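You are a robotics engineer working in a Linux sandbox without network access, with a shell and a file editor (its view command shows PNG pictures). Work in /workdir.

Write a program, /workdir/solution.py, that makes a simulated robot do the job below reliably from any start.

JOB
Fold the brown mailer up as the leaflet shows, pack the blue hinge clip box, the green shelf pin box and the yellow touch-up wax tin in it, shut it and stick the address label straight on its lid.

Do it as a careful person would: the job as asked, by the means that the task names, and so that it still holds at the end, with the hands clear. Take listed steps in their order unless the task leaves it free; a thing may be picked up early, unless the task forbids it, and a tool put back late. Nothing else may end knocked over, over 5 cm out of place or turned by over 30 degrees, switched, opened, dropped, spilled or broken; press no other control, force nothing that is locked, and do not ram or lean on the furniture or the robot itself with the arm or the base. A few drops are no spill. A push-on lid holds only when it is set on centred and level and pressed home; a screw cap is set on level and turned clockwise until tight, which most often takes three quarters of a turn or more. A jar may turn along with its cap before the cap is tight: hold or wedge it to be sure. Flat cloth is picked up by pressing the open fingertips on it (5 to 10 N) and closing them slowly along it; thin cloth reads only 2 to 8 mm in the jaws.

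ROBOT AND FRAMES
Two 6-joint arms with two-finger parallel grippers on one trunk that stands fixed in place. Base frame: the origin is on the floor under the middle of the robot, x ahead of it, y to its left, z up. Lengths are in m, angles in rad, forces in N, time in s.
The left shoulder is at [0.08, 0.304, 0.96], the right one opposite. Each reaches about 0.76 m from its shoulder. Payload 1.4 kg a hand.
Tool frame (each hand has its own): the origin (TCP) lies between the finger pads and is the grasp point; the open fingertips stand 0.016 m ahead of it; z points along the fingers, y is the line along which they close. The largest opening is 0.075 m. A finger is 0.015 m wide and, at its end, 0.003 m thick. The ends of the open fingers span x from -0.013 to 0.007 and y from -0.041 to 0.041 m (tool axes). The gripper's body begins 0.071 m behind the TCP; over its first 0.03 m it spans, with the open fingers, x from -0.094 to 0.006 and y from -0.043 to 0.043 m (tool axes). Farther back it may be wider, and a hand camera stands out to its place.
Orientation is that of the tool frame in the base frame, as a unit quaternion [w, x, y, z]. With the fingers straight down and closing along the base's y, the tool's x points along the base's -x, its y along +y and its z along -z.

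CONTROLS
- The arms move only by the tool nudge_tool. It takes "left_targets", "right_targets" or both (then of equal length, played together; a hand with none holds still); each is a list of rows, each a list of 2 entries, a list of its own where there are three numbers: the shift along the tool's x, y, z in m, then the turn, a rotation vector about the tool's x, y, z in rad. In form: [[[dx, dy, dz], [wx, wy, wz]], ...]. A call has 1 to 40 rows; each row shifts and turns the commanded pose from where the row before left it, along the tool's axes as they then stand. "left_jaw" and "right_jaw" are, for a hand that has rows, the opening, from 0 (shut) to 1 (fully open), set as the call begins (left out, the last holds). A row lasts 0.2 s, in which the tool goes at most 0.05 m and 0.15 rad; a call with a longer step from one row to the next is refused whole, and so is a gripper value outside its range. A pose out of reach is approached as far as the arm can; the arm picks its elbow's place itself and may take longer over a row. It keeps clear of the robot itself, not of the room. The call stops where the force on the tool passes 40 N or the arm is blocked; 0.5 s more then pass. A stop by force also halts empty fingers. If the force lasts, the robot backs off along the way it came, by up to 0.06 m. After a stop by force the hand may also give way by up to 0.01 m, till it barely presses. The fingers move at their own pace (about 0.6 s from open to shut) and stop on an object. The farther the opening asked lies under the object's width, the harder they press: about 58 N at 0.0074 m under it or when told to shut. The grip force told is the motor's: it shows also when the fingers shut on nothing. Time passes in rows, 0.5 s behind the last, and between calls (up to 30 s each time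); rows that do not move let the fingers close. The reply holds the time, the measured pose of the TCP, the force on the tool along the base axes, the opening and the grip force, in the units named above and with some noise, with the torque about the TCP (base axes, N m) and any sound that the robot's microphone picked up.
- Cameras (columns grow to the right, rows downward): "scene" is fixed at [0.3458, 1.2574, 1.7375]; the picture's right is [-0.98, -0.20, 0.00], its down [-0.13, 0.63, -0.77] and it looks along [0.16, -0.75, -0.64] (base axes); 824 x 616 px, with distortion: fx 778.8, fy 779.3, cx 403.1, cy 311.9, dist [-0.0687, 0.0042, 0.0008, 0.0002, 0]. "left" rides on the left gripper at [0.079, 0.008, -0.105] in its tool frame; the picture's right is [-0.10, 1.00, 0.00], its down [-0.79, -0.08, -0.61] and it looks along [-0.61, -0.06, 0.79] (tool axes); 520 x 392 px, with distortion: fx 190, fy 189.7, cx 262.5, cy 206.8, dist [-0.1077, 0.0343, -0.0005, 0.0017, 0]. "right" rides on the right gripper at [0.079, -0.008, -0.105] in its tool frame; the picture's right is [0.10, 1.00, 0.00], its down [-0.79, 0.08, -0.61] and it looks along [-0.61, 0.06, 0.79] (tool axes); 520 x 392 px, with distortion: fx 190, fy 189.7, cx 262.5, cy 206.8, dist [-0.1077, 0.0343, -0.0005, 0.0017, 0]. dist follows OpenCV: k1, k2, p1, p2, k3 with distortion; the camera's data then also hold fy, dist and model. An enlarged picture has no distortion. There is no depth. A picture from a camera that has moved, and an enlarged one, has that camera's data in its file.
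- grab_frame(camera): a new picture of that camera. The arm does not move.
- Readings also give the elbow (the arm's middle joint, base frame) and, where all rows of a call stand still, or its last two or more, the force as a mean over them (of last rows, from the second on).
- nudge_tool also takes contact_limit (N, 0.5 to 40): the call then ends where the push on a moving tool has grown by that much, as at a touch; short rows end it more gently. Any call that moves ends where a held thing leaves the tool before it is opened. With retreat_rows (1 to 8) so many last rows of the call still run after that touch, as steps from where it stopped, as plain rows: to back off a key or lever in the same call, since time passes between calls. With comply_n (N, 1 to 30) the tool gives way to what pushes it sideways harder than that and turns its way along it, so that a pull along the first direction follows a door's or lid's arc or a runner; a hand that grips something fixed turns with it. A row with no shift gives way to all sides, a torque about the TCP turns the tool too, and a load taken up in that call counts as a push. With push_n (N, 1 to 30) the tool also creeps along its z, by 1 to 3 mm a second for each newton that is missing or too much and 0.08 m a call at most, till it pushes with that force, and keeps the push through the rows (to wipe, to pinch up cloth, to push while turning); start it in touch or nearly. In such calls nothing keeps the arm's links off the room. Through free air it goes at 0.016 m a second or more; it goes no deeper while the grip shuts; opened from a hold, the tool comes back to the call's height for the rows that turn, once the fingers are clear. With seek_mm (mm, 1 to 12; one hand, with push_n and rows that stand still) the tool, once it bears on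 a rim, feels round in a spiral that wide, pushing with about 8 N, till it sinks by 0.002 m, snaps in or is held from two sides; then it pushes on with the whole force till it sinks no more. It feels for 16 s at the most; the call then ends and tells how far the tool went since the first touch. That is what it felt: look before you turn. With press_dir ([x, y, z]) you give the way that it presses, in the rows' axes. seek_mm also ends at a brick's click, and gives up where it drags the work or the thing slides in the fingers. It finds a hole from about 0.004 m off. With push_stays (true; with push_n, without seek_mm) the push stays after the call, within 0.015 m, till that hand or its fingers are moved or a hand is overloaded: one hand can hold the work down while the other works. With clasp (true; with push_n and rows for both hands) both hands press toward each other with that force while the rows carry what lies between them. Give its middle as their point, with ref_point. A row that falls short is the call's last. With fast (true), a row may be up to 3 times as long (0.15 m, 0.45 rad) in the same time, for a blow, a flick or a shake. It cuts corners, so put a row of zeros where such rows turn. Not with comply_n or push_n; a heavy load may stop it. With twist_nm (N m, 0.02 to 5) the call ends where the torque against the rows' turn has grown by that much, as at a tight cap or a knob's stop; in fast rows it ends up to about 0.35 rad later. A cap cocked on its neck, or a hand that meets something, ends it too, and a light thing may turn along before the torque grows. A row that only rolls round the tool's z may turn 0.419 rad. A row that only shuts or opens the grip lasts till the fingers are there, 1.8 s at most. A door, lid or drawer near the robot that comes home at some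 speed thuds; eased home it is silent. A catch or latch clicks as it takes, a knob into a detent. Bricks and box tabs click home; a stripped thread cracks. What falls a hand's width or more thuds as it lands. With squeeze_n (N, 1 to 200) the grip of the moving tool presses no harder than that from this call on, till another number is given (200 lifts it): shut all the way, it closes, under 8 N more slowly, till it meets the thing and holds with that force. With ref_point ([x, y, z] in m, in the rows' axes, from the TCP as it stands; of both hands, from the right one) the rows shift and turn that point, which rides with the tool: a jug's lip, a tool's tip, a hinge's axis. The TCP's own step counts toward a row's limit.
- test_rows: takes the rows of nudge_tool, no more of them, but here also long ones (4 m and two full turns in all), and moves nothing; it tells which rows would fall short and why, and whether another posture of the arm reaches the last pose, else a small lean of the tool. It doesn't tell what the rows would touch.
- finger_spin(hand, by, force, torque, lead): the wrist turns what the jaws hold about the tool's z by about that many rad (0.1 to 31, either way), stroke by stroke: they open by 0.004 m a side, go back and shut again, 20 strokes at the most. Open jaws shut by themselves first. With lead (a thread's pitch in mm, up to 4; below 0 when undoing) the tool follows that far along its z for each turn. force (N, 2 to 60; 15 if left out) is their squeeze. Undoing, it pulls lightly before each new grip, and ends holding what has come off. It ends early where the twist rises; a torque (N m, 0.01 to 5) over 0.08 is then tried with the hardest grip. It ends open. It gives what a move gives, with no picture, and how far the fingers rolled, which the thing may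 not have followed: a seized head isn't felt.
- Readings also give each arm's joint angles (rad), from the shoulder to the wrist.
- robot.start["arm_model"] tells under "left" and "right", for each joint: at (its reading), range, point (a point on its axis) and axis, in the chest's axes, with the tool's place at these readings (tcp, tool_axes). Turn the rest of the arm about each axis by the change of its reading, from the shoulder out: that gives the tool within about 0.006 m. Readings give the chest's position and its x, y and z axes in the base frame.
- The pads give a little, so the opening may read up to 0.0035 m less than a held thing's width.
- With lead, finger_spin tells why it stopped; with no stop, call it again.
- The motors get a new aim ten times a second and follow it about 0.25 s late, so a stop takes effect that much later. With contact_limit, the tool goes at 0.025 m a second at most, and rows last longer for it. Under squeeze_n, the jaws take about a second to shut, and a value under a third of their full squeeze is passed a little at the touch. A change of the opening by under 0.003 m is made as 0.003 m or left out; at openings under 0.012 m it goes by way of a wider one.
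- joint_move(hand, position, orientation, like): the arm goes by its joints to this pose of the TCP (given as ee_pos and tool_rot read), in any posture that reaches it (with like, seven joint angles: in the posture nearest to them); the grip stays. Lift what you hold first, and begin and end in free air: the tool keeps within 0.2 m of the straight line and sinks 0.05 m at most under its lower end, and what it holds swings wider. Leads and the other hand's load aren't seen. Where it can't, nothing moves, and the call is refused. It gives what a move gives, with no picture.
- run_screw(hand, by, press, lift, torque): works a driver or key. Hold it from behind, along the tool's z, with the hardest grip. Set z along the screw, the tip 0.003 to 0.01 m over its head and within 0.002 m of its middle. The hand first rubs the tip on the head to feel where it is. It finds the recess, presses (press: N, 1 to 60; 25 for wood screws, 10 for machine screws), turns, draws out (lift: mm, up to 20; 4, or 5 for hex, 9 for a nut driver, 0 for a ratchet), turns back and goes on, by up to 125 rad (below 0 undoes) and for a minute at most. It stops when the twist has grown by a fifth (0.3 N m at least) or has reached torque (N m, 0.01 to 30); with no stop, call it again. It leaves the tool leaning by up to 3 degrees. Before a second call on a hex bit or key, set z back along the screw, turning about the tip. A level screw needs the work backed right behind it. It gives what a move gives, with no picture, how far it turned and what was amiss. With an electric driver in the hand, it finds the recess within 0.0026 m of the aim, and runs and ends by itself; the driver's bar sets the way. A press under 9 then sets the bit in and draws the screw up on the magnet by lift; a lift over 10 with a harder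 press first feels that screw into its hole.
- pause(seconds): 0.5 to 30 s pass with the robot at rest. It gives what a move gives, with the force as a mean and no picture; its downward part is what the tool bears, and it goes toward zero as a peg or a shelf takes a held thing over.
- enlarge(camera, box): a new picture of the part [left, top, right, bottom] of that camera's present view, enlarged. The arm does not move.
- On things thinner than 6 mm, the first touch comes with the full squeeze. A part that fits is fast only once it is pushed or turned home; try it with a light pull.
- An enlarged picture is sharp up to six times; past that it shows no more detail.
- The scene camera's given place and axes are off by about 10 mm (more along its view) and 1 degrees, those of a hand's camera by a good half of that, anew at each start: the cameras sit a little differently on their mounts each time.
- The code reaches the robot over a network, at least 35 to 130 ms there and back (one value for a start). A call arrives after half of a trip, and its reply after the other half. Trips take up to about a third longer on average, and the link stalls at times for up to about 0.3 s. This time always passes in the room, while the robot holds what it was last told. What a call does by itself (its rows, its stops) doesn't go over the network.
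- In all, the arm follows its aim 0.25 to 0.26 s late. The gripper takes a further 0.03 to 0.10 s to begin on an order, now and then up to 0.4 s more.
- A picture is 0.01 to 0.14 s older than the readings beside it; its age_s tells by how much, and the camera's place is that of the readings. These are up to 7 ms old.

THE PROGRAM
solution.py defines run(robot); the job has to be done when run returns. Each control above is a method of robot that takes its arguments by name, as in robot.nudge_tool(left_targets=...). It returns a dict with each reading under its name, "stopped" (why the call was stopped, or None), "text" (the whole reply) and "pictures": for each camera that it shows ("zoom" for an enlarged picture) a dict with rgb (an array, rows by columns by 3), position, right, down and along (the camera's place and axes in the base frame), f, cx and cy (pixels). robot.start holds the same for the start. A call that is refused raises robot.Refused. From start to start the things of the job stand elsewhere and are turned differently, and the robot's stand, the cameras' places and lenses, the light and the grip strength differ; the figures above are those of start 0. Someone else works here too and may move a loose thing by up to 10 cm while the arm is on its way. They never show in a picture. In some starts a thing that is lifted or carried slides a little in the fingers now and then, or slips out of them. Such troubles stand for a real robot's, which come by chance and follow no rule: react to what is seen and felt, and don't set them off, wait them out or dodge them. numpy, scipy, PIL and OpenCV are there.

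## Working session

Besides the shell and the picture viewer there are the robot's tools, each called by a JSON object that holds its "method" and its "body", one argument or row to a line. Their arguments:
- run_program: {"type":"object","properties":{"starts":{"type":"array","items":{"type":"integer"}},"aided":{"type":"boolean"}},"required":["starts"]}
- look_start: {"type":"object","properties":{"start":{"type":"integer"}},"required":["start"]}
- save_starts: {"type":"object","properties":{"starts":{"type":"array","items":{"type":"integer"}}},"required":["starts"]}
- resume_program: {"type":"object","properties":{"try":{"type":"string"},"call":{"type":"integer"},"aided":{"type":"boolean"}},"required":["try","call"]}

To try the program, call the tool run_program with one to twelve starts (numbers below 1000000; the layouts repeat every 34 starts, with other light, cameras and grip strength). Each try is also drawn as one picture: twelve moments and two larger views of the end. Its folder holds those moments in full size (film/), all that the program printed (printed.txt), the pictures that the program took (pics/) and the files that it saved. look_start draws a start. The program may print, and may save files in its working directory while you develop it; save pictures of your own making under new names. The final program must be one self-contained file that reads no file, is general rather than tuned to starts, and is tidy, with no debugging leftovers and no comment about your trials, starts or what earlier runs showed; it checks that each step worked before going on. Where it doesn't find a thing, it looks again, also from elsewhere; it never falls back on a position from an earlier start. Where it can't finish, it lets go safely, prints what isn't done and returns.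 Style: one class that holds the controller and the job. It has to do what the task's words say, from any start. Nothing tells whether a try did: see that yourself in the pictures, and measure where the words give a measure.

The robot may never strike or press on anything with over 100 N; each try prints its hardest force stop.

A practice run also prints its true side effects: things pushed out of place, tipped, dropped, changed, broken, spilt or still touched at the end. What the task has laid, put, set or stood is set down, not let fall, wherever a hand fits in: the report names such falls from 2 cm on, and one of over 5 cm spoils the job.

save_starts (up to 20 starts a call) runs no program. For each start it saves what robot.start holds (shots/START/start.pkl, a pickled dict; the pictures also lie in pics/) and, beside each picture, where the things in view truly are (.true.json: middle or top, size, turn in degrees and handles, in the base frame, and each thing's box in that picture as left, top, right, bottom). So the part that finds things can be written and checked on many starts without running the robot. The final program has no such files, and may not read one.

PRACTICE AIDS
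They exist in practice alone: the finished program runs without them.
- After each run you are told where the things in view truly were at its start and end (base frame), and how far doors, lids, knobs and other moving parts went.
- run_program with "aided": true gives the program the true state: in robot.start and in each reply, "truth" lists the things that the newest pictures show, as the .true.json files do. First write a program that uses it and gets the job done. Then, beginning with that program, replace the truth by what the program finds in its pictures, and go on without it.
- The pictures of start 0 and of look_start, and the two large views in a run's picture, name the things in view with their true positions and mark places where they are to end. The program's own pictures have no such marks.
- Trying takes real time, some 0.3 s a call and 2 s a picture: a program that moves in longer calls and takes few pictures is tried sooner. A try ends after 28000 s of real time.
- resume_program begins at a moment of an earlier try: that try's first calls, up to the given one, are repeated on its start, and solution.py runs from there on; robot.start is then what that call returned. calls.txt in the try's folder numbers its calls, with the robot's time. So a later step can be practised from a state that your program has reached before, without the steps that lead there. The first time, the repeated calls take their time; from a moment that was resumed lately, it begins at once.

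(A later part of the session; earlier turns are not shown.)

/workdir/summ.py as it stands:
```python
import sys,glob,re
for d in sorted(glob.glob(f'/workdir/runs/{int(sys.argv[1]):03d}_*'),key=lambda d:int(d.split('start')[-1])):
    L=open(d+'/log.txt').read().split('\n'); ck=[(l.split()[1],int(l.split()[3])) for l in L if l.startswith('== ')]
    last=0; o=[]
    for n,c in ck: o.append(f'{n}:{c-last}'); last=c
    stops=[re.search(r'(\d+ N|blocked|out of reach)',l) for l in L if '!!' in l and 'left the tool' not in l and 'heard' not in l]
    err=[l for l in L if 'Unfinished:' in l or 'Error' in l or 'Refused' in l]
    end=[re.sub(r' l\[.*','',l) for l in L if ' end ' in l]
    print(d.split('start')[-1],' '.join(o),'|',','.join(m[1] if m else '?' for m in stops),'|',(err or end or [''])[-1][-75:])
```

```bash
cd /workdir; python3 summ.py 86; for s in 4 13 67; do echo "# $s"; awk '/== wings/,0' runs/086_start$s/log.txt | cut -c1-150 | head -26; done
```

```text
1 room:89 dragged:20 walls:111 ears:68 rside:83 sides:53 packed:90 wings:52 flaps:23 shut:17 held:13 |  | 645 end 0.25 [6 -4 0] -3 label [26 -8 60] yaw-1 tilt2 [58 62]
3 room:61 dragged:23 walls:98 ears:75 rside:54 sides:53 packed:108 wings:52 flaps:23 shut:39 held:37 |  | 649 end 0.25 [-1 3 0] 1 label [19 1 60] yaw-1 tilt2 [58 62]
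4 room:29 dragged:21 walls:109 ears:76 rside:52 sides:57 packed:113 wings:52 flaps:23 |  | <run_path>.Unfinished: the mailer is not to be seen
6 room:45 dragged:21 walls:101 ears:68 rside:80 sides:53 packed:86 wings:52 flaps:23 shut:30 held:10 |  | 594 end 0.27 [2 1 0] -0 label [21 -1 60] yaw-2 tilt2 [58 62]
8 room:58 dragged:11 walls:97 ears:66 rside:54 sides:53 packed:123 wings:52 flaps:23 shut:38 held:69 |  | 670 end 0.22 [-4 7 0] 2 label [15 4 60] yaw0 tilt2 [58 62]
11 room:45 dragged:18 walls:111 ears:79 rside:70 sides:53 packed:158 wings:60 flaps:23 shut:20 held:11 |  | 672 end 0.31 [2 -6 0] 0 label [21 -7 60] yaw0 tilt2 [58 62]
13 room:90 dragged:23 walls:110 ears:77 rside:65 sides:53 packed:87 wings:52 flaps:23 shut:22 |  | <run_path>.Unfinished: the mailer is not to be seen
15 room:96 dragged:18 walls:131 ears:66 rside:55 sides:60 packed:108 wings:52 flaps:23 shut:17 held:12 |  | 664 end 0.25 [11 2 0] 0 label [27 3 60] yaw-1 tilt2 [58 62]
16 room:70 dragged:20 walls:97 ears:68 rside:53 sides:53 packed:93 wings:52 flaps:23 shut:18 held:24 |  | 597 end 0.24 [1 7 0] -6 label [18 6 60] yaw-4 tilt2 [58 62]
18 room:29 dragged:16 walls:110 ears:78 rside:62 sides:53 |  | <run_path>.Unfinished: the yellow touch-up wax tin is out of reach
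34 room:29 dragged:13 walls:109 ears:77 rside:58 sides:53 packed:117 wings:52 flaps:23 shut:18 held:30 | out of reach | 603 end 0.25 [-2 2 0] 1 label [16 2 60] yaw0 tilt2 [58 62]
67 room:59 dragged:20 walls:111 ears:78 rside:60 sides:41 packed:91 wings:52 flaps:23 shut:22 |  | <run_path>.Unfinished: the mailer is not to be seen
# 4
== wings call 509 t=908
517 pinched r tip[24 58 205] err[-1 -3 3] F[-0 1 -1] f16 tf=10 dbox[15 -2 -2]
518 turned r tip[25 29 178] err[0 3 1] F[1 -3 2] f16 tf=77 dbox[15 -2 -2]
520 leant r tip[26 -0 176] err[1 4 -0] F[2 -4 2] f17 lid=10 tf=63 dbox[15 -2 -2]
521 opened r tip[25 -4 173] err[0 4 7] F[1 -3 -1] f16 lid=8 tf=60 dbox[15 -2 -2]
522 push 90 r tip[26 -13 144] err[1 -1 -5] F[1 1 -4] f16 lid=12 tf=101 dbox[15 -2 -2]
526 track 0.77 n227 tf:58 lid:5 | bw=91 lid=0 tf=58 dbox[12 -2 -2]
532 track 0.77 n472 lid:4 |  dbox[15 -1 -2]
== flaps call 532 t=958
535 entered r tip[31 30 138] err[6 -4 -13] F[0 0 -4] f5 lid=3 tf=118 dbox[15 -1 -2]
536 wedged r tip[30 25 136] err[5 7 -10] F[1 -1 -3] f6 lid=6 dbox[15 -1 -2]
537 moved 1.9 r tip[31 5 127] err[6 14 4] F[-0 -1 -5] f7 lid=20 dbox[16 -4 -2]
538 moved 4.3 r tip[30 -7 116] err[5 15 15] F[-2 1 -9] f11 lid=31 dbox[15 -4 -2]
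539 moved 7.0 r tip[25 -11 102] err[0 16 22] F[-2 1 -12] f13 lid=45 tf=115 dbox[11 3 -3]
540 moved 7.0 r tip[25 -11 101] err[-0 16 21] F[-2 1 -13] f13  dbox[11 3 -3]
541 moved 7.0 r tip[25 -11 101] err[-0 16 21] F[-2 1 -13] f13  dbox[11 3 -3]
547 recog 0.24 n364 lid:66 tf:93 | bw=90 lid=-4 dbox[171 -59 -62] tilt21
551 recog 0.44 n423 lid:86 tf:90 | lid=-7 tf=117 dbox[176 -106 -59] tilt19
555 recog 0.45 n416 lid:84 tf:96 | lid=-12 dbox[42 -38 -72] tilt19
558 recog 0.39 n473 lid:93 tf:100 | lid=-14 dbox[176 -62 -62] tilt17
561 track 0.41 n418  |  dbox[176 -62 -62] tilt17
565 track 0.44 n431  |  dbox[178 -111 -58] tilt18
569 track 0.47 n418  |  dbox[50 -47 -62] tilt18
572 track 0.42 n419  |  dbox[172 -66 -62] tilt17
   IK 574 right [0.003 0.079] [-0.19 0.13 2.31 1.14 0.75 -2.06]
   IK 575 right [0.003 0.079] [-0.19 0.30 2.39 0.89 0.75 -2.06]
# 13
== wings call 557 t=1010
565 pinched r tip[24 59 198] err[-1 -4 -3] F[-0 1 -1] f15 tf=8 dbox[3 10 0]
566 turned r tip[29 30 177] err[4 4 0] F[1 -2 1] f16 tf=76 dbox[3 10 0]
568 leant r tip[31 1 176] err[6 5 -0] F[1 -4 0] f16 lid=11 tf=62 dbox[3 10 0]
569 opened r tip[29 -5 170] err[4 3 3] F[0 -1 -2] f16 lid=9 dbox[3 9 0]
570 push 90 r tip[29 -10 147] err[4 2 -2] F[1 -1 -4] f14 lid=11 tf=99 dbox[3 9 0]
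574 track 0.80 n180 tf:60 lid:2 | bw=91 lid=0 tf=57 dbox[1 12 0]
580 track 0.80 n383 lid:1 |  dbox[3 13 -0]
== flaps call 580 t=1061
583 entered r tip[30 33 143] err[5 -7 -10] F[0 1 -5] f5 lid=8 tf=126 dbox[3 13 -0]
584 wedged r tip[33 25 134] err[8 2 -15] F[1 -1 -2] f5 lid=5 tf=117 dbox[5 11 -0]
585 moved 1.8 r tip[33 2 125] err[8 11 2] F[-1 2 -6] f5 lid=18 dbox[5 3 -1]
586 moved 3.4 r tip[32 -5 118] err[7 16 16] F[-3 4 -9] f8 lid=26 tf=121 dbox[5 4 -1]
587 moved 7.0 r tip[24 -10 101] err[-1 17 22] F[-3 3 -12] f14 lid=44 tf=115 dbox[-2 15 -0]
588 moved 7.0 r tip[24 -11 101] err[-1 16 21] F[-3 4 -13] f14  dbox[-2 15 -0]
589 moved 7.0 r tip[24 -11 101] err[-1 16 21] F[-3 4 -13] f15  dbox[-2 15 -0]
595 recog 0.24 n401 lid:39 tf:71 | bw=89 lid=-11 dbox[157 -41 -60] tilt18
599 recog 0.46 n479 lid:91 tf:91 | lid=-14 dbox[41 -13 -68] tilt18
602 recog 0.30 n435 lid:76 tf:98 | lid=-12 tf=129 dbox[97 -50 -59] tilt27
== shut call 602 t=1100
602 grip (-1, 0, 50) -70   dbox[97 -50 -59] tilt27
605 track 0.29 n433  |  dbox[96 -51 -59] tilt27
609 track 0.45 n470  | tf=117 dbox[35 -20 -68] tilt17
612 track 0.34 n419  | lid=-14 dbox[161 -48 -66] tilt15
   !! 613 stopped in row 10 (right hand): the held thing left the tool; the commanded pose is now the measured one
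617 dragged l tip[-69 -0 39] err[0 0 -21] F[0 -1 -1] f21 bw=91 lid=-5 tf=172 dbox[38 48 -118]
# 67
== wings call 512 t=954
520 pinched r tip[25 53 201] err[-0 -8 -1] F[-1 2 -2] f15 bw=89 tf=12 dbox[-1 11 0]
521 turned r tip[28 29 178] err[3 3 0] F[0 -1 1] f16 tf=77 dbox[-1 11 0]
523 leant r tip[29 1 178] err[4 5 1] F[0 -2 0] f15 lid=9 tf=64 dbox[-1 11 0]
524 opened r tip[26 -5 170] err[1 3 4] F[-0 0 -2] f14  dbox[-1 11 0]
525 push 90 r tip[27 -12 147] err[2 0 -2] F[-1 2 -6] f15 lid=11 tf=99 dbox[-1 11 0]
529 track 0.79 n201 tf:59 lid:4 | bw=91 lid=0 tf=58 dbox[-2 11 1]
535 track 0.79 n402 lid:2 |  dbox[-1 12 -0]
== flaps call 535 t=1006
538 entered r tip[30 31 142] err[5 -7 -10] F[1 0 -3] f5 lid=9 tf=125 dbox[-1 12 -0]
539 wedged r tip[32 24 132] err[7 4 -15] F[1 -1 -2] f7 lid=5 tf=117 dbox[1 11 -0]
540 moved 1.8 r tip[33 3 124] err[8 13 1] F[-1 -0 -4] f6 lid=19 dbox[3 8 -0]
541 moved 3.5 r tip[32 -7 115] err[7 14 13] F[-3 3 -8] f8 lid=29 dbox[3 8 -0]
542 moved 7.0 r tip[26 -14 101] err[1 13 21] F[-5 6 -15] f12 lid=42 tf=115 dbox[-3 14 -0]
543 moved 7.0 r tip[26 -14 100] err[1 13 21] F[-5 6 -15] f13  dbox[-3 14 -0]
544 moved 7.0 r tip[26 -14 100] err[1 13 20] F[-5 6 -15] f13  dbox[-3 14 -0]
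550 recog 0.27 n435 lid:71 tf:99 | bw=89 lid=-13 dbox[161 -35 -61] tilt16
554 recog 0.45 n409 lid:90 tf:90 |  dbox[38 -19 -72] tilt17
557 recog 0.27 n358 lid:70 tf:77 | lid=-8 tf=133 dbox[86 -46 -59] tilt33
== shut call 557 t=1047
557 grip (1, 0, 50) -88   dbox[86 -46 -59] tilt33
560 track 0.25 n409  |  dbox[86 -46 -59] tilt33
564 track 0.44 n472  | lid=-10 tf=117 dbox[143 -91 -56] tilt17
568 track 0.43 n455  | lid=-14 dbox[123 -85 -57] tilt17
   !! 569 stopped in row 4 (right hand): the held thing left the tool; the commanded pose is now the measured one
   !! 570 stopped in row 1 (right hand): the held thing left the tool; the commanded pose is now the measured one
```

```bash
cd /workdir && grep -E "yellow|leaflet|plan" runs/086_start18/log.txt | cut -c1-150; tail -22 runs/086_start18/log.txt | cut -c1-150 | head -8
```

```text
29 yellow true [679 478 748] -63 tilt0 err [-11 17] 65 inbox [-327 287 8] 17 
 29 leaflet 0.70 [881 391] -82   dbox[10 -2 -2]
 29 plan [453 116 -78] [415 70 -82] [415 70 -82] [420 250 -82] [440 60 -88]   dbox[10 -2 -2]
409 yellow true [679 478 748] -63 tilt0 err [-9 16] 29 inbox [-424 231 8] 28 
411 yellow true [679 478 748] -63 tilt0 err [-9 21] 56 inbox [-424 231 8] 28 
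413 yellow true [722 415 748] -67 tilt0 err [-14 34] 75 inbox [-362 275 8] 24 
416 yellow true [722 415 748] -67 tilt0 err [-6 19] 88 inbox [-362 275 8] 24 
417 yellow true [722 415 748] -67 tilt0 err [-6 19] 52 inbox [-362 275 8] 24 
423 yellow true [722 415 748] -67 tilt0 err [-9 21] 82 inbox [-362 275 8] 24 
<run_path>.Unfinished: the yellow touch-up wax tin is out of reach
411 yellow true [679 478 748] -63 tilt0 err [-9 21] 56 inbox [-424 231 8] 28 
413 yellow true [722 415 748] -67 tilt0 err [-14 34] 75 inbox [-362 275 8] 24 
416 yellow true [722 415 748] -67 tilt0 err [-6 19] 88 inbox [-362 275 8] 24 
417 yellow true [722 415 748] -67 tilt0 err [-6 19] 52 inbox [-362 275 8] 24 
423 yellow true [722 415 748] -67 tilt0 err [-9 21] 82 inbox [-362 275 8] 24 
Traceback (most recent call last):
  File "solution.py", line 2316, in attempt
    try: f()
```

```bash
cd /workdir && wc -l src/*.py && cat src/f_shut.py
```

```text
   152 src/a_base.py
   155 src/b_mailer.py
   398 src/c_vision.py
    70 src/c_zplan.py
   347 src/d_control.py
   456 src/e_fold.py
   184 src/f_shut.py
   224 src/g_pack.py
    82 src/h_label.py
   178 src/i_job.py
    90 src/z_dev.py
  2336 total

    # ------------------------------------------------------------ shutting

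    def pinch(self, hand, above, grip, jaw=0.45, squeeze=20):
        """Comes to the grip by way of the poses above it and shuts the jaws. Tells whether they hold card."""
        self.go({hand: above}, jaws={hand: jaw})
        self.go({hand: [grip]}, speed=0.08)
        self.go({}, jaws={hand: 0}, still=6, squeeze_n=squeeze)
        return self.pinches(hand)

    def let_go(self, hand, away, jaw=0.45):
        self.go({hand: [self.arms[hand].aim]})
        self.go({}, jaws={hand: jaw}, still=2, squeeze_n=200)
        if away:
            self.go({hand: away}, still=1)

    def hold_wall(self, hand, above, grip):
        """Takes a wall between the jaws and presses the box down by it."""
        if not self.holds_at(hand, grip):
            self.arms[hand].holding = True
            self.pinch(hand, above, grip, squeeze=40)
            self.go({hand: [(grip[0], -13 * UP)]})

    def hold_side(self, hand):
        *above, grip = (self.astride(hand, 0.095, z, 0, 38, y=y) for y, z in ((-0.05, 0.13), (-0.02, 0.08), (-0.02, 0.036)))
        self.hold_wall(hand, above, grip)

    def hold_front(self, hand):
        *above, grip = (self.spot(hand, out, -WALL_Y - 0.003, z, 0, 52, 90) for out, z in ((0.08, 0.13), (0.06, 0.08), (0.045, 0.038)))
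        self.hold_wall(hand, above, grip)

    def on_lid(self, along, ahead, lid=None):
        """The Y and Z of the point so far along the lid from its crease and so far ahead of it."""
        (cw, sw), lid = cos_sin(self.angles['back wall']), self.angles['lid'] if lid is None else lid
        c, s = cos_sin(self.angles['back wall'] + lid)
        return WALL_Y + WALL_SPAN * cw + along * c - ahead * s, CARD / 2 + WALL_SPAN * sw + along * s + ahead * c

    def wing_grip(self, hand, angle, r=0.024, up=0.0):
        (c, s), toward = cos_sin(angle), max(angle, -8)
        y, z = self.on_lid(0.06, r * s)
        return self.spot(hand, WING_X + r * c, y, z + up, toward, 52, 90 - toward)

    def turn_wing(self, hand, goal):
        """Takes the lid's wing between the jaws and turns it to this angle. Tells whether they got hold of it."""
        start = self.angles[f'{hand} wing']
        above = [self.wing_grip(hand, start, 0.075, up) for up in (0.06, 0.015)]
        if not self.pinch(hand, above, self.wing_grip(hand, start), 0.5 + max(0, -start - 8) / 100):
            self.let_go(hand, above[::-1], 0.6)
            return False
        self.log('pinched', hand)
        self.follow(hand, [self.wing_grip(hand, angle) for angle in np.linspace(start, goal, 7)[1:]])
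        self.log('turned', hand)
        return True

    def clear_wing(self, hand):
        """Bends the lid's wing back if it stands in the side wall's way."""
        name = f'{hand} wing'
        for _ in range(3):
            self.watch({name: (-45, 60), 'back wall': (60, 95)}, [hand])
            if self.angles[name] < 6:
                return
            self.hold_down(OTHER[hand], *SIDE_HOLD)
            if self.turn_wing(hand, -28):
                self.wait(4)
                self.follow(hand, [self.wing_grip(hand, -4)])
                self.let_go(hand, [self.wing_grip(hand, -4, 0.075, up) for up in (0.015, 0.04)])
            self.park(hand)

    def fold_wing(self, hand, dwell):
        """Turns the lid's wing forward between the jaws, then pushes it on with the outer finger till it is nearly flat."""
        name, half = f'{hand} wing', 0.014

        def pushed(angle, push=0.0, off=0.0):
            c, s = cos_sin(angle)
            return self.spot(hand, WING_X + 0.034 * c + (0.002 + off) * s - half,
                             *self.on_lid(0.06, 0.034 * s - (0.002 + off) * c, np.interp(angle, (100, 150), (0, -6))),
                             90, 52, 0, (-push * s, -push * c, 0))
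        if self.angles[name] >= 60:
            behind = pushed(self.angles[name], 0, 0.008)
            self.go({hand: [self.shifted(hand, behind, 0, y, z) for y, z in ((-0.06, 0.04), (-0.04, 0), (0, 0))]},
                    jaws={hand: 2 * half / OPENING})
        elif not self.turn_wing(hand, 92):
            return
        self.follow(hand, [pushed(92, 1)], speed=0.03, jaws={hand: 2 * half / OPENING}, still=2, squeeze_n=200)
        self.overbend(hand, pushed, 92, 160, 0.05, dwell)
        self.go({hand: [pushed(85), self.shifted(hand, pushed(85), 0, -0.05, 0.01)]}, speed=0.1)
        self.angles[name] = 88

    def across_lid(self, hand, y, z, pitch, force=(0, 0, 0), back=0.0):
        """A pose whose jaws close across the lid's far edge. The point given lies so far back of their middle."""
        s, (c, sn) = SIDE[hand], cos_sin(pitch)
        R = rexp([np.radians(pitch), 0, 0]) @ axes(lean(180, 30) * [s, 1, 1], [s, 0, 0])
        M = self.box @ tip_at([s * 0.025, y - back * c, z - back * sn], R)
        return self.within_reach(hand, M), self.box[:3, :3] @ force

    def fold_tuck(self, hand):
        """Turns the tuck flap forward between the jaws, then pushes it on with the upper finger."""
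        half, lean = 0.012, 14

        def held(angle, lid, r=0.034, push=0.0):
            c, s = cos_sin(angle)
            return self.across_lid(hand, *self.on_lid(LID_SPAN + r * c, r * s, lid), max(angle + lid, 8), (0, push, 0))

        def pushed(angle, push=0.0):
            c, s = cos_sin(angle)
            return self.across_lid(hand, *self.on_lid(LID_SPAN + 0.038 * c + 0.002 * s, 0.038 * s - 0.002 * c, lean),
                                   np.interp(angle, (60, 90), (72, 55)), (0, np.interp(angle, (60, 120), (0.1, 0.55)) * push, -push), half)
        start, lid = self.angles['tuck flap'], self.angles['lid']
        if not self.pinch(hand, [held(start, lid, 0.075)], held(start, lid), 0.5, 30):
            return self.let_go(hand, [held(start, lid, 0.075)])
        self.log('pinched', hand)
        self.follow(hand, [held(angle, 0, push=angle / 70) for angle in np.linspace(start, 75, 6)[1:]])
        self.log('turned', hand)
        self.wait(7)
        self.follow(hand, [held(60, lean, 0.038)], speed=0.04, still=1)
        self.log('leant', hand)
        self.follow(hand, [pushed(61, 1.5)], speed=0.02, jaws={hand: 2 * half / OPENING}, still=1, squeeze_n=200)
        self.log('opened', hand)
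        for angles in ((70, 80, 90), (100, 105), (110, 115)):
            self.go({hand: [pushed(angle, np.interp(angle, (60, 80, 115), (2, 5, 7.5))) for angle in angles]}, speed=0.04, still=1)
            self.log(f'push {angles[-1]}', hand)
            if self.tip(hand)[2] < 0.152:
                break
        self.wait(5)
        self.go({hand: [pushed(angles[-1] - 12, 2), pushed(65), self.shifted(hand, pushed(60), 0.02, -0.04, 0.02)]}, speed=0.1)
        self.angles.update({'tuck flap': 68, 'lid': 4})

    def lower_lid(self, hand, lead, depth=0.014):
        """Carries the lid down with the tuck flap bent far in between the parted jaws. Tells whether the flap went in."""
        def wedged(lid, depth, push=0.0, turn=0.0, ahead=0.034):
            c, s = cos_sin(lid)
            return self.across_lid(hand, *self.on_lid(LID_SPAN - depth, ahead, lid), np.interp(lid, (16, 68), (12, 42)),
                                   (0, push * s - turn * c, -push * c - turn * s), -self.arms[hand].jaw * OPENING / 2)

        def lag(lid):
            """How far the fingertip trails its aim along the lid, and round the lid's crease."""
            (c, s), (_, y, z) = cos_sin(lid), self.box[:3, :3].T @ (apply(self.true_pose(hand), TIP) - apply(self.arms[hand].aim, TIP))
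            return z * c - y * s, y * c + z * s
        lid, turn = self.angles['lid'], 1.8
        self.arms[hand].jaw = 0.05 / OPENING
        before = wedged(lid, -0.06, ahead=0.031)
        self.go({hand: [before]}, jaws={hand: 0.05 / OPENING})
        self.go({hand: [wedged(lid, -0.03, ahead=0.031), wedged(lid + lead, 0, 3, ahead=0.033), wedged(lid + lead, depth + 0.003, 5.5)]},
                speed=0.05, still=1)
        self.log('entered', hand)
        if lag(lid)[0] > 0.012:
            self.go({hand: [before]}, speed=0.08)
            return False
        lid, self.arms[hand].jaw = min(lid + 12, 62), 0.038 / OPENING
        self.go({hand: [wedged(lid, depth, 5.5)]}, speed=0.04, jaws={hand: 0.038 / OPENING}, still=1)
        self.log('wedged', hand)
        for goal, push, opening in ((38, 5, 0.038), (54, 5, 0.042), (68, 3.5, 0.042), (68, 3.5, 0.042), (68, 3.5, 0.042)):
            if goal > lid or (goal == lid and lag(lid)[1] > 0.008):
                turn = np.clip(turn + 250 * (lag(lid)[1] - 0.004), 1.8, 7)
                self.arms[hand].jaw = opening / OPENING
                self.go({hand: [wedged(angle, depth, push, turn) for angle in np.linspace(lid, goal, 3)[1:]]}, speed=0.07,
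                        jaws={hand: opening / OPENING}, still=int(goal == lid))
                lid = goal
                self.log(f'moved {turn:.1f}', hand)
        if lag(lid)[1] > 0.017:
            self.go({hand: [wedged(40, depth, 3), wedged(22, depth, 2), wedged(22, -0.06)]}, speed=0.06)
            return False
        self.go({hand: [self.on_top(hand, 69, 24, 2, 0.022)]}, speed=0.04)
        self.log('over', hand)
        return True

    def on_top(self, hand, lid, pitch, push, half=0.032):
        """The pose in which the rear finger presses on the lid."""
        c, s = cos_sin(lid)
        return self.across_lid(hand, *self.on_lid(0.068, -0.002, lid), pitch, (0, -push * c, -push * s), half)

    def press_lid(self, hand):
        """Presses the lid home. Tells whether it went all the way down."""
        clear = self.shifted(hand, self.on_top(hand, 90, 8, 0), z=0.09)
        if self.angles['lid'] > 66:
            self.go({hand: [clear, self.on_top(hand, 66, 12, 0)]}, jaws={hand: 0.064 / OPENING})
        self.go({hand: [self.on_top(hand, 71, 12, 2.5)]}, speed=0.02, jaws={hand: 0.064 / OPENING}, still=1)
        self.log('in', hand)
        self.go({hand: [self.on_top(hand, *u) for u in ((80, 10, 5), (90, 8, 8), (90, 8, 14))]}, speed=0.04, still=2)
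        self.wait(10)
        self.log('down', hand)
        down = self.tip(hand)[2] < LID_Z + 0.003
        self.go({hand: [self.on_top(hand, 90, 8, 0), clear]}, speed=0.1)
        return down
```

```bash
cd /workdir && cat src/i_job.py && cat src/z_dev.py && cat mk
```

```text
    # ------------------------------------------------------------ the job

    def find_label(self):
        """Looks for the label from above till two looks from different places agree."""
        seen = [locate_label(view) for view in self.survey if view.camera == 'right']
        for x, y in LABEL_LOOKOUTS:
            found = locate_label(self.overlook('right', x, y, 0.27))
            self.log(f'label {found.score:.2f} {fm(found.pose[:3, 3] * 1e3)} {heading_of(found.pose):.0f}')
            if found.score > 0.3 and any(f.score > 0.2 and np.less(gap(f.pose, found.pose), (0.025, 0.3)).all() for f in seen):
                self.label = found.pose
                return
            seen.append(found)
        raise Unfinished('the label is not to be seen')

    def find_items(self):
        """Looks over the left of the bench for the items, for free wood and for the leaflet."""
        views = [self.overlook('left', x, y) for x, y in ITEM_LOOKOUTS[:2]]
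        self.wood = bench_map(self.survey + views, self.box)
        views += [view for view in self.survey if view.camera == 'left']
        for item in ITEMS:
            if not self.sight_item(item, views):
                self.search_item(item)
            self.ilog(item)
        found = locate_leaflet(views[:2] + views[-2:])
        if found.score < 0.4:
            found = locate_leaflet([self.overlook('left', x, y, 0.28) for x, y in ITEM_LOOKOUTS[2:]])
        self.leaflet = found.pose
        self.log(f'leaflet {found.score:.2f} {fm(found.pose[:2, 3] * 1e3)} {heading_of(found.pose):.0f}')

    def in_the_way(self, item):
        return room_left(outline_of(self.places[item.name], item.size), self.plan).min() < 0.008

    def make_room(self):
        """Plans where the mailer is to lie, and moves the items out of its way."""
        self.find_label()
        self.find_items()
        self.plan = plan_places(self.box, self.label, self.leaflet)
        self.log('plan ' + ' '.join(fm([*M[:2, 3] * 1e3, heading_of(M)]) for M in self.plan.route + [self.plan.walls, self.plan.right, self.plan.rest]))
        for _ in range(9):
            blocking = [item for item in ITEMS if self.in_the_way(item)]
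            if not blocking:
                return
            self.set_aside(max(blocking, key=lambda item: self.places[item.name][1, 3]))
        raise Unfinished('there is no room to fold the mailer')

    def fold_box(self):
        self.go_on_at(self.plan.route[1])
        for station in self.plan.route[2:]:
            self.bring(station)
        self.park(*HANDS)
        self.watch()
        self.checkpoint('dragged')
        self.fold_wall('back wall')
        if self.plan.back is not self.plan.walls:
            self.go_on_at(self.plan.walls)
        self.fold_wall('front wall')
        self.checkpoint('walls')
        self.fold_ears('left')
        self.go_on_at(self.plan.ears)
        self.fold_ears('right')
        self.go_on_at(self.plan.right)
        self.checkpoint('ears')
        self.fold_side('right')
        self.go_on_at(self.plan.rest)
        self.checkpoint('rside')
        self.fold_side('left')
        self.watch()
        self.checkpoint('sides')

    def lies_inside(self, item):
        view = self.look_in()
        self.measure([view], self.box, None, [()])
        share = colour_inside(view, self.box, item.colour, CARD + item.size[2]) / np.prod(item.size[:2])
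        self.log(f'inside {share:.2f}')
        self.ilog(item)
        return share > 0.25

    def pack(self, item):
        for _ in range(6):
            self.rise('left', 0.14)
            self.keep_place()
            self.overlook('left', *self.places[item.name][:2, 3])
            self.refind(item)
            if (np.abs(apply(inverse(self.box), self.places[item.name][:3, 3])[:2]) < (0.09, 0.055)).all():
                break
            if not self.grip_choices(item, item.tilts):
                self.set_aside(item)
            elif (tilt := self.pick_up(item, item.tilts)) is not None:
                self.put_in(item, tilt)
                if self.holds(item) and self.carrying:
                    self.put_down(item, self.free_place(item, tilt), tilt)
                    continue
                self.carrying = False
                if self.lies_inside(item):
                    break
        else:
            raise Unfinished(f'the {item.name} is not packed')
        self.places[item.name] = self.box

    def fold_wings(self):
        for hand in (*HANDS, 'left'):
            name = f'{hand} wing'
            self.park(*HANDS)
            self.watch({'left wing': (-45, 120), 'right wing': (-45, 120), 'lid': (-3, 25)})
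            for attempt in tries(5, lambda: self.angles[name] > 86, f'the {name} does not stay in'):
                self.keep_place()
                (self.hold_side if hand == 'left' else self.hold_front)(OTHER[hand])
                self.fold_wing(hand, 7 + 3 * attempt)
                self.park(hand)
                self.watch({name: (-45, 130), 'lid': (-3, 25)}, [hand])
        self.park(*HANDS)

    def bend_tuck(self):
        for _ in tries(4, lambda: self.angles['tuck flap'] > 48, 'the tuck flap does not stay in'):
            self.keep_place()
            self.hold_front('left')
            self.go({'right': [self.spot('right', 0.1, -0.03, 0.24, 45, 35, 50)]})
            self.fold_tuck('right')
            self.park('right')
            self.watch({'tuck flap': (0, 100), 'lid': (-3, 25)}, ['right'])
        self.park(*HANDS)
        self.watch({'lid': (-3, 25)})

    def shut_lid(self):
        down = False
        for attempt in tries(6, lambda: self.angles['lid'] > (86 if down else 88.5), 'the lid is not shut'):
            self.keep_place()
            self.go({'left': [self.spot('left', 0.25, -0.01, 0.16, 20, 22, 30)],
                     'right': [self.spot('right', 0.1, -0.03, 0.24, 45, 35, 50)]})
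            down = (self.angles['lid'] > 66 or self.lower_lid('right', (5, 2, 8)[attempt % 3])) and self.press_lid('right')
            self.park(*HANDS)
            still_open = any(colour_inside(view, self.box, colour, LID_Z) > 4.5e-4
                             for view in map(self.look, HANDS) for colour in ('blue', 'green'))
            states = OPEN_LID if still_open else ((91, 90), (72, 100), *OPEN_LID[2:])
            self.watch(guesses=[{'lid': lid, 'tuck flap': tuck} for lid, tuck in states])
        self.angles.update({'lid': 91, 'tuck flap': 90})

    def label_box(self):
        for attempt in range(4):
            if attempt:
                self.find_label()
            grip = self.label_grip()
            self.log(f'grip {grip} {heading_of(self.labelling_place(grip)):.0f}')
            self.station = self.labelling_place(grip)
            if np.greater(gap(self.box, self.station), (0.025, 0.08)).any():
                self.go_on_at(self.station)
            if (aside := self.take_label(grip)) is not None:
                break
        else:
            raise Unfinished('the label does not come off the feeder')
        self.checkpoint('held')
        self.lay_label(grip, aside)
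        self.rub_label()
        self.park(*HANDS)
        self.watch()
        wanted = self.box @ pose(p=[LABEL_X, 0, LID_Z])
        found = max((fit_label(self.look(hand), wanted, False) for hand in HANDS), key=lambda fit: fit.score)
        self.lab(f'end {found.score:.2f} {fm(apply(inverse(wanted), found.pose[:3, 3]) * 1e3)} {heading_of(inverse(wanted) @ found.pose):.0f}')
        if found.score < 0.08 or np.greater(gap(found.pose, wanted), (0.015, 0.14)).any():
            raise Unfinished('the label does not lie straight on the lid')

    def work(self):
        self.calibrate()
        self.log('cal ' + fm(self.misfit, 1))
        self.make_room()
        self.checkpoint('room')
        self.fold_box()
        for item in ITEMS:
            self.pack(item)
        self.checkpoint('packed')
        self.fold_wings()
        self.checkpoint('wings')
        self.bend_tuck()
        self.checkpoint('flaps')
        self.shut_lid()
        self.checkpoint('shut')
        self.label_box()

import pickle,base64,zlib,time
np.set_printoptions(precision=4,suppress=True,linewidth=200)
def fm(v,n=0): return '['+' '.join(f'{x:.{n}f}' for x in v)+']'
SHORT=lambda k:''.join(w[0] for w in k.split()) if ' ' in k else k
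REC=[]
class Dev(MailerJob):
    def __init__(s,robot,ck=None):
        s.n=0; s.truth={}; s.warned=None; s.clicks=0; s.carrying=False; s.trouble=None; s.places={}
        if ck is None: super().__init__(robot)
        else:
            s.__dict__.update(pickle.loads(zlib.decompress(base64.b64decode(ck)))); s.robot=robot; s.angles={**dict.fromkeys(NAMES[1:],0.0),**s.angles}
            for a in s.arms.values(): a.holding=getattr(a,'holding',a.force[2]<-10)
            if 'station' not in s.__dict__: s.station=s.box; s.leaflet=on_bench(1.5,0,-90)
        s.take(robot.start)
    def take(s,r):
        for t in r.get('truth',[]): s.truth[t['name'].replace('brown mailer ','').replace('lid wing','wing')]=dict(t,n=s.n)
    def call(s,control,**a):
        try: r=super().call(control,**a)
        except s.robot.Refused as e:
            print('   REFUSED',s.n,control,str(e)[:200]); raise
        s.n+=1; s.take(r)
        REC.append(dict(n=s.n,control=control,**{h:dict(q=s.read_joints(h),qd=s.arms[h].q-s.arms[h].offset,lag=s.arms[h].lag.copy(),sent=s.arms[h].sent,F=s.arms[h].force,read=s.read_pose(h),f=s.reading[h+'_force']) for h in HANDS}))
        if control in('nudge_tool','joint_move','pause'):
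            ex=[l for l in r['text'].split('\n') if l and not l.startswith(('t:','left_','right_','stops so far','hardest press','chest','left joints','right joints'))]
            if ex: print('   !!',s.n,' | '.join(ex)[:260])
        for c,p in (r.get('pictures') or {}).items():
            cam=a.get('camera',c); cv2.imwrite(f'p{s.n:03d}_{cam}.png',p['rgb'][:,:,::-1])
            v=s.view_of(cam,p)
            pickle.dump(dict({k:x for k,x in p.items() if k!='rgb'},cam=cam,prior=v.prior,q=getattr(v,'q',None),truth=s.truth,n=s.n,box=s.box,angles=s.angles),open(f'p{s.n:03d}_{cam}.pkl','wb'))
        return r
    def command_for(s,hand,aim,force):
        M=super().command_for(hand,aim,force); arm=s.arms[hand]; e=gap(forward(arm.model,arm.q)[0],aim)
        if (e[0]>0.002 or e[1]>0.02) and s.warned!=(s.n,hand): s.warned=(s.n,hand); print('   IK',s.n+1,hand,fm(e,3),fm(arm.q,2))
        return M
    def measure(s,views,box,spans,guesses):
        ok=super().measure(views,box,spans,guesses); f=s.fit; g=list(guesses[0])
        print(f"{s.n:3d} {'recog' if g else 'track'} {f.score:.2f} n{f.count:.0f}",' '.join(f'{SHORT(n)}:{f.angles.get(n,0):.0f}' for n in dict.fromkeys([*(spans or {}),*g])),'|',s.state()); return ok
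    def shot(s,*a): pass
    def peek(s,h='left'): s.look(h); s.log('peek')
    def checkpoint(s,name):
        d={k:v for k,v in s.__dict__.items() if k not in('robot','survey','sightings','views','fit')}; d['survey']=[]; d['sightings']=[]
        d['reading']={k:v for k,v in s.reading.items() if k not in('pictures','truth')}
        pickle.dump(d,open(f'ck_{name}.pkl','wb')); print(f'== {name} call {s.n} t={s.reading["t"]:.0f}')
    def tbox(s):
        m=s.truth['brown mailer']; return on_bench(*m['centre'][:2],m['yaw'])
    def now(s,n): return s.truth[n]['now']
    def changed(s,k,v):
        if abs(v-s.__dict__.setdefault('shown',{}).get(k,0))<1.5: return False
        s.shown[k]=v; return True
    def state(s):
        if 'brown mailer' not in s.truth: return ''
        m=s.truth['brown mailer']; D=inverse(s.box)@s.tbox()
        return ' '.join(f"{SHORT(k)}={t['now']:.0f}" for k,t in sorted(s.truth.items()) if 'now' in t and s.changed(k,t['now']))+f" dbox{fm([*D[:2,3]*1e3,heading_of(D)])}"+(f" tilt{m['tilt']}" if m['tilt'] else '')
    def log(s,tag,h=None):
        o=''
        if h:
            arm=s.arms[h]; M=s.true_pose(h); tip=apply(inverse(s.box)@M,TIP); c=apply(inverse(s.box)@arm.aim,TIP)
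            F=s.felt(h)
            o=f"{h[0]} tip{fm(tip*1e3)} err{fm((tip-c)*1e3)} F{fm(s.box[:3,:3].T@F)} f{max(np.linalg.norm(s.reading[x+'_force']) for x in HANDS):.0f}"
        print(f"{s.n:3d} {tag} {o}",s.state())
    def shot0(s,p=(0,0,0.04),half=0.16):
        c=s.scene_pic; d=apply(s.box,p)-c['position']; z=d@c['along']; u=c['cx']+c['f']*(d@c['right'])/z; v=c['cy']+c['f']*(d@c['down'])/z; k=half*c['f']/z
        u=np.clip(u,k*1.33,823-k*1.33); v=np.clip(v,k,615-k)
        return s.call('enlarge',camera='scene',box=[int(b) for b in (u-k*1.33,v-k,u+k*1.33,v+k)])
import builtins,traceback
LOG=open('log.txt','w')
def print(*a,**k): builtins.print(*a,**k,file=LOG); LOG.flush()
def attempt(d,f):
    try: f()
    except Exception as e:
        print(traceback.format_exc()); builtins.print('FAIL',d.n,repr(e)[:200])
    else: builtins.print('ok',d.n)
def make(robot):
    d=Dev(robot,CK)
    if CK is None: d.scene_pic={k:v for k,v in robot.start['pictures']['scene'].items() if k!='rgb'}
    return d
def lab(d,tag):
    t=d.truth['address label']; B=inverse(d.tbox()); print(d.n,tag,'label',fm(apply(B,t['centre'])*1e3),f"yaw{wrap(t['yaw']-d.truth['brown mailer']['yaw']):.0f} tilt{t['tilt']}",fm((np.array(t['foot_top_z'])-BENCH)*1e3),*[h[0]+fm(apply(B@d.true_pose(h),TIP)*1e3) for h in HANDS],d.state())
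Dev.lab=lab

def ilog(d,item):
    t=d.truth.get(item.name); P=d.places.get(item.name)
    if t is None or P is None: return
    print(d.n,item.colour,'true',fm(np.array(t['centre'])*1e3),f"{t['yaw']:.0f} tilt{t.get('tilt',0)} err",fm((P[:2,3]-t['centre'][:2])*1e3),f"{wrap(heading_of(P)-t['yaw'],180):.0f}",'inbox',fm(apply(inverse(d.tbox()),t['centre'])*1e3),f"{wrap(t['yaw']-heading_of(d.tbox()),180):.0f}",'' if t['n']==d.n else 'OLD')
Dev.ilog=ilog

def lab2(d):
    t=d.truth['address label']; print(d.n,'label err',fm(apply(inverse(d.label),t['centre'])*1e3),f"{wrap(t['yaw']-heading_of(d.label)):.0f}")
Dev.lab2=lab2
#!/usr/bin/env python3
# ./mk exp.py [RUN_START CHECKPOINT]   e.g. 78_3 shut
import sys,glob,pickle,base64,zlib,py_compile
src=''.join(open(f).read() for f in sorted(glob.glob('/workdir/src/[a-x]_*.py')))+open('/workdir/src/z_dev.py').read()
ck=None
if len(sys.argv)>2:
    r,_,s=sys.argv[2].partition('_')
    d=glob.glob(f'/workdir/runs/{int(r):03d}_'+(f'start{s}' if s else '*'))[0]; f=glob.glob(f'{d}/**/ck_{sys.argv[3]}.pkl',recursive=True)[0]; b=open(f,'rb').read()
    ck=base64.b64encode(zlib.compress(b)).decode(); print('resume',d.split('/')[-1],'call',pickle.loads(b)['n'])
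open('/workdir/solution.py','w').write(src+f'CK={ck!r}\n'+open(sys.argv[1]).read()); py_compile.compile('/workdir/solution.py',doraise=True)
```

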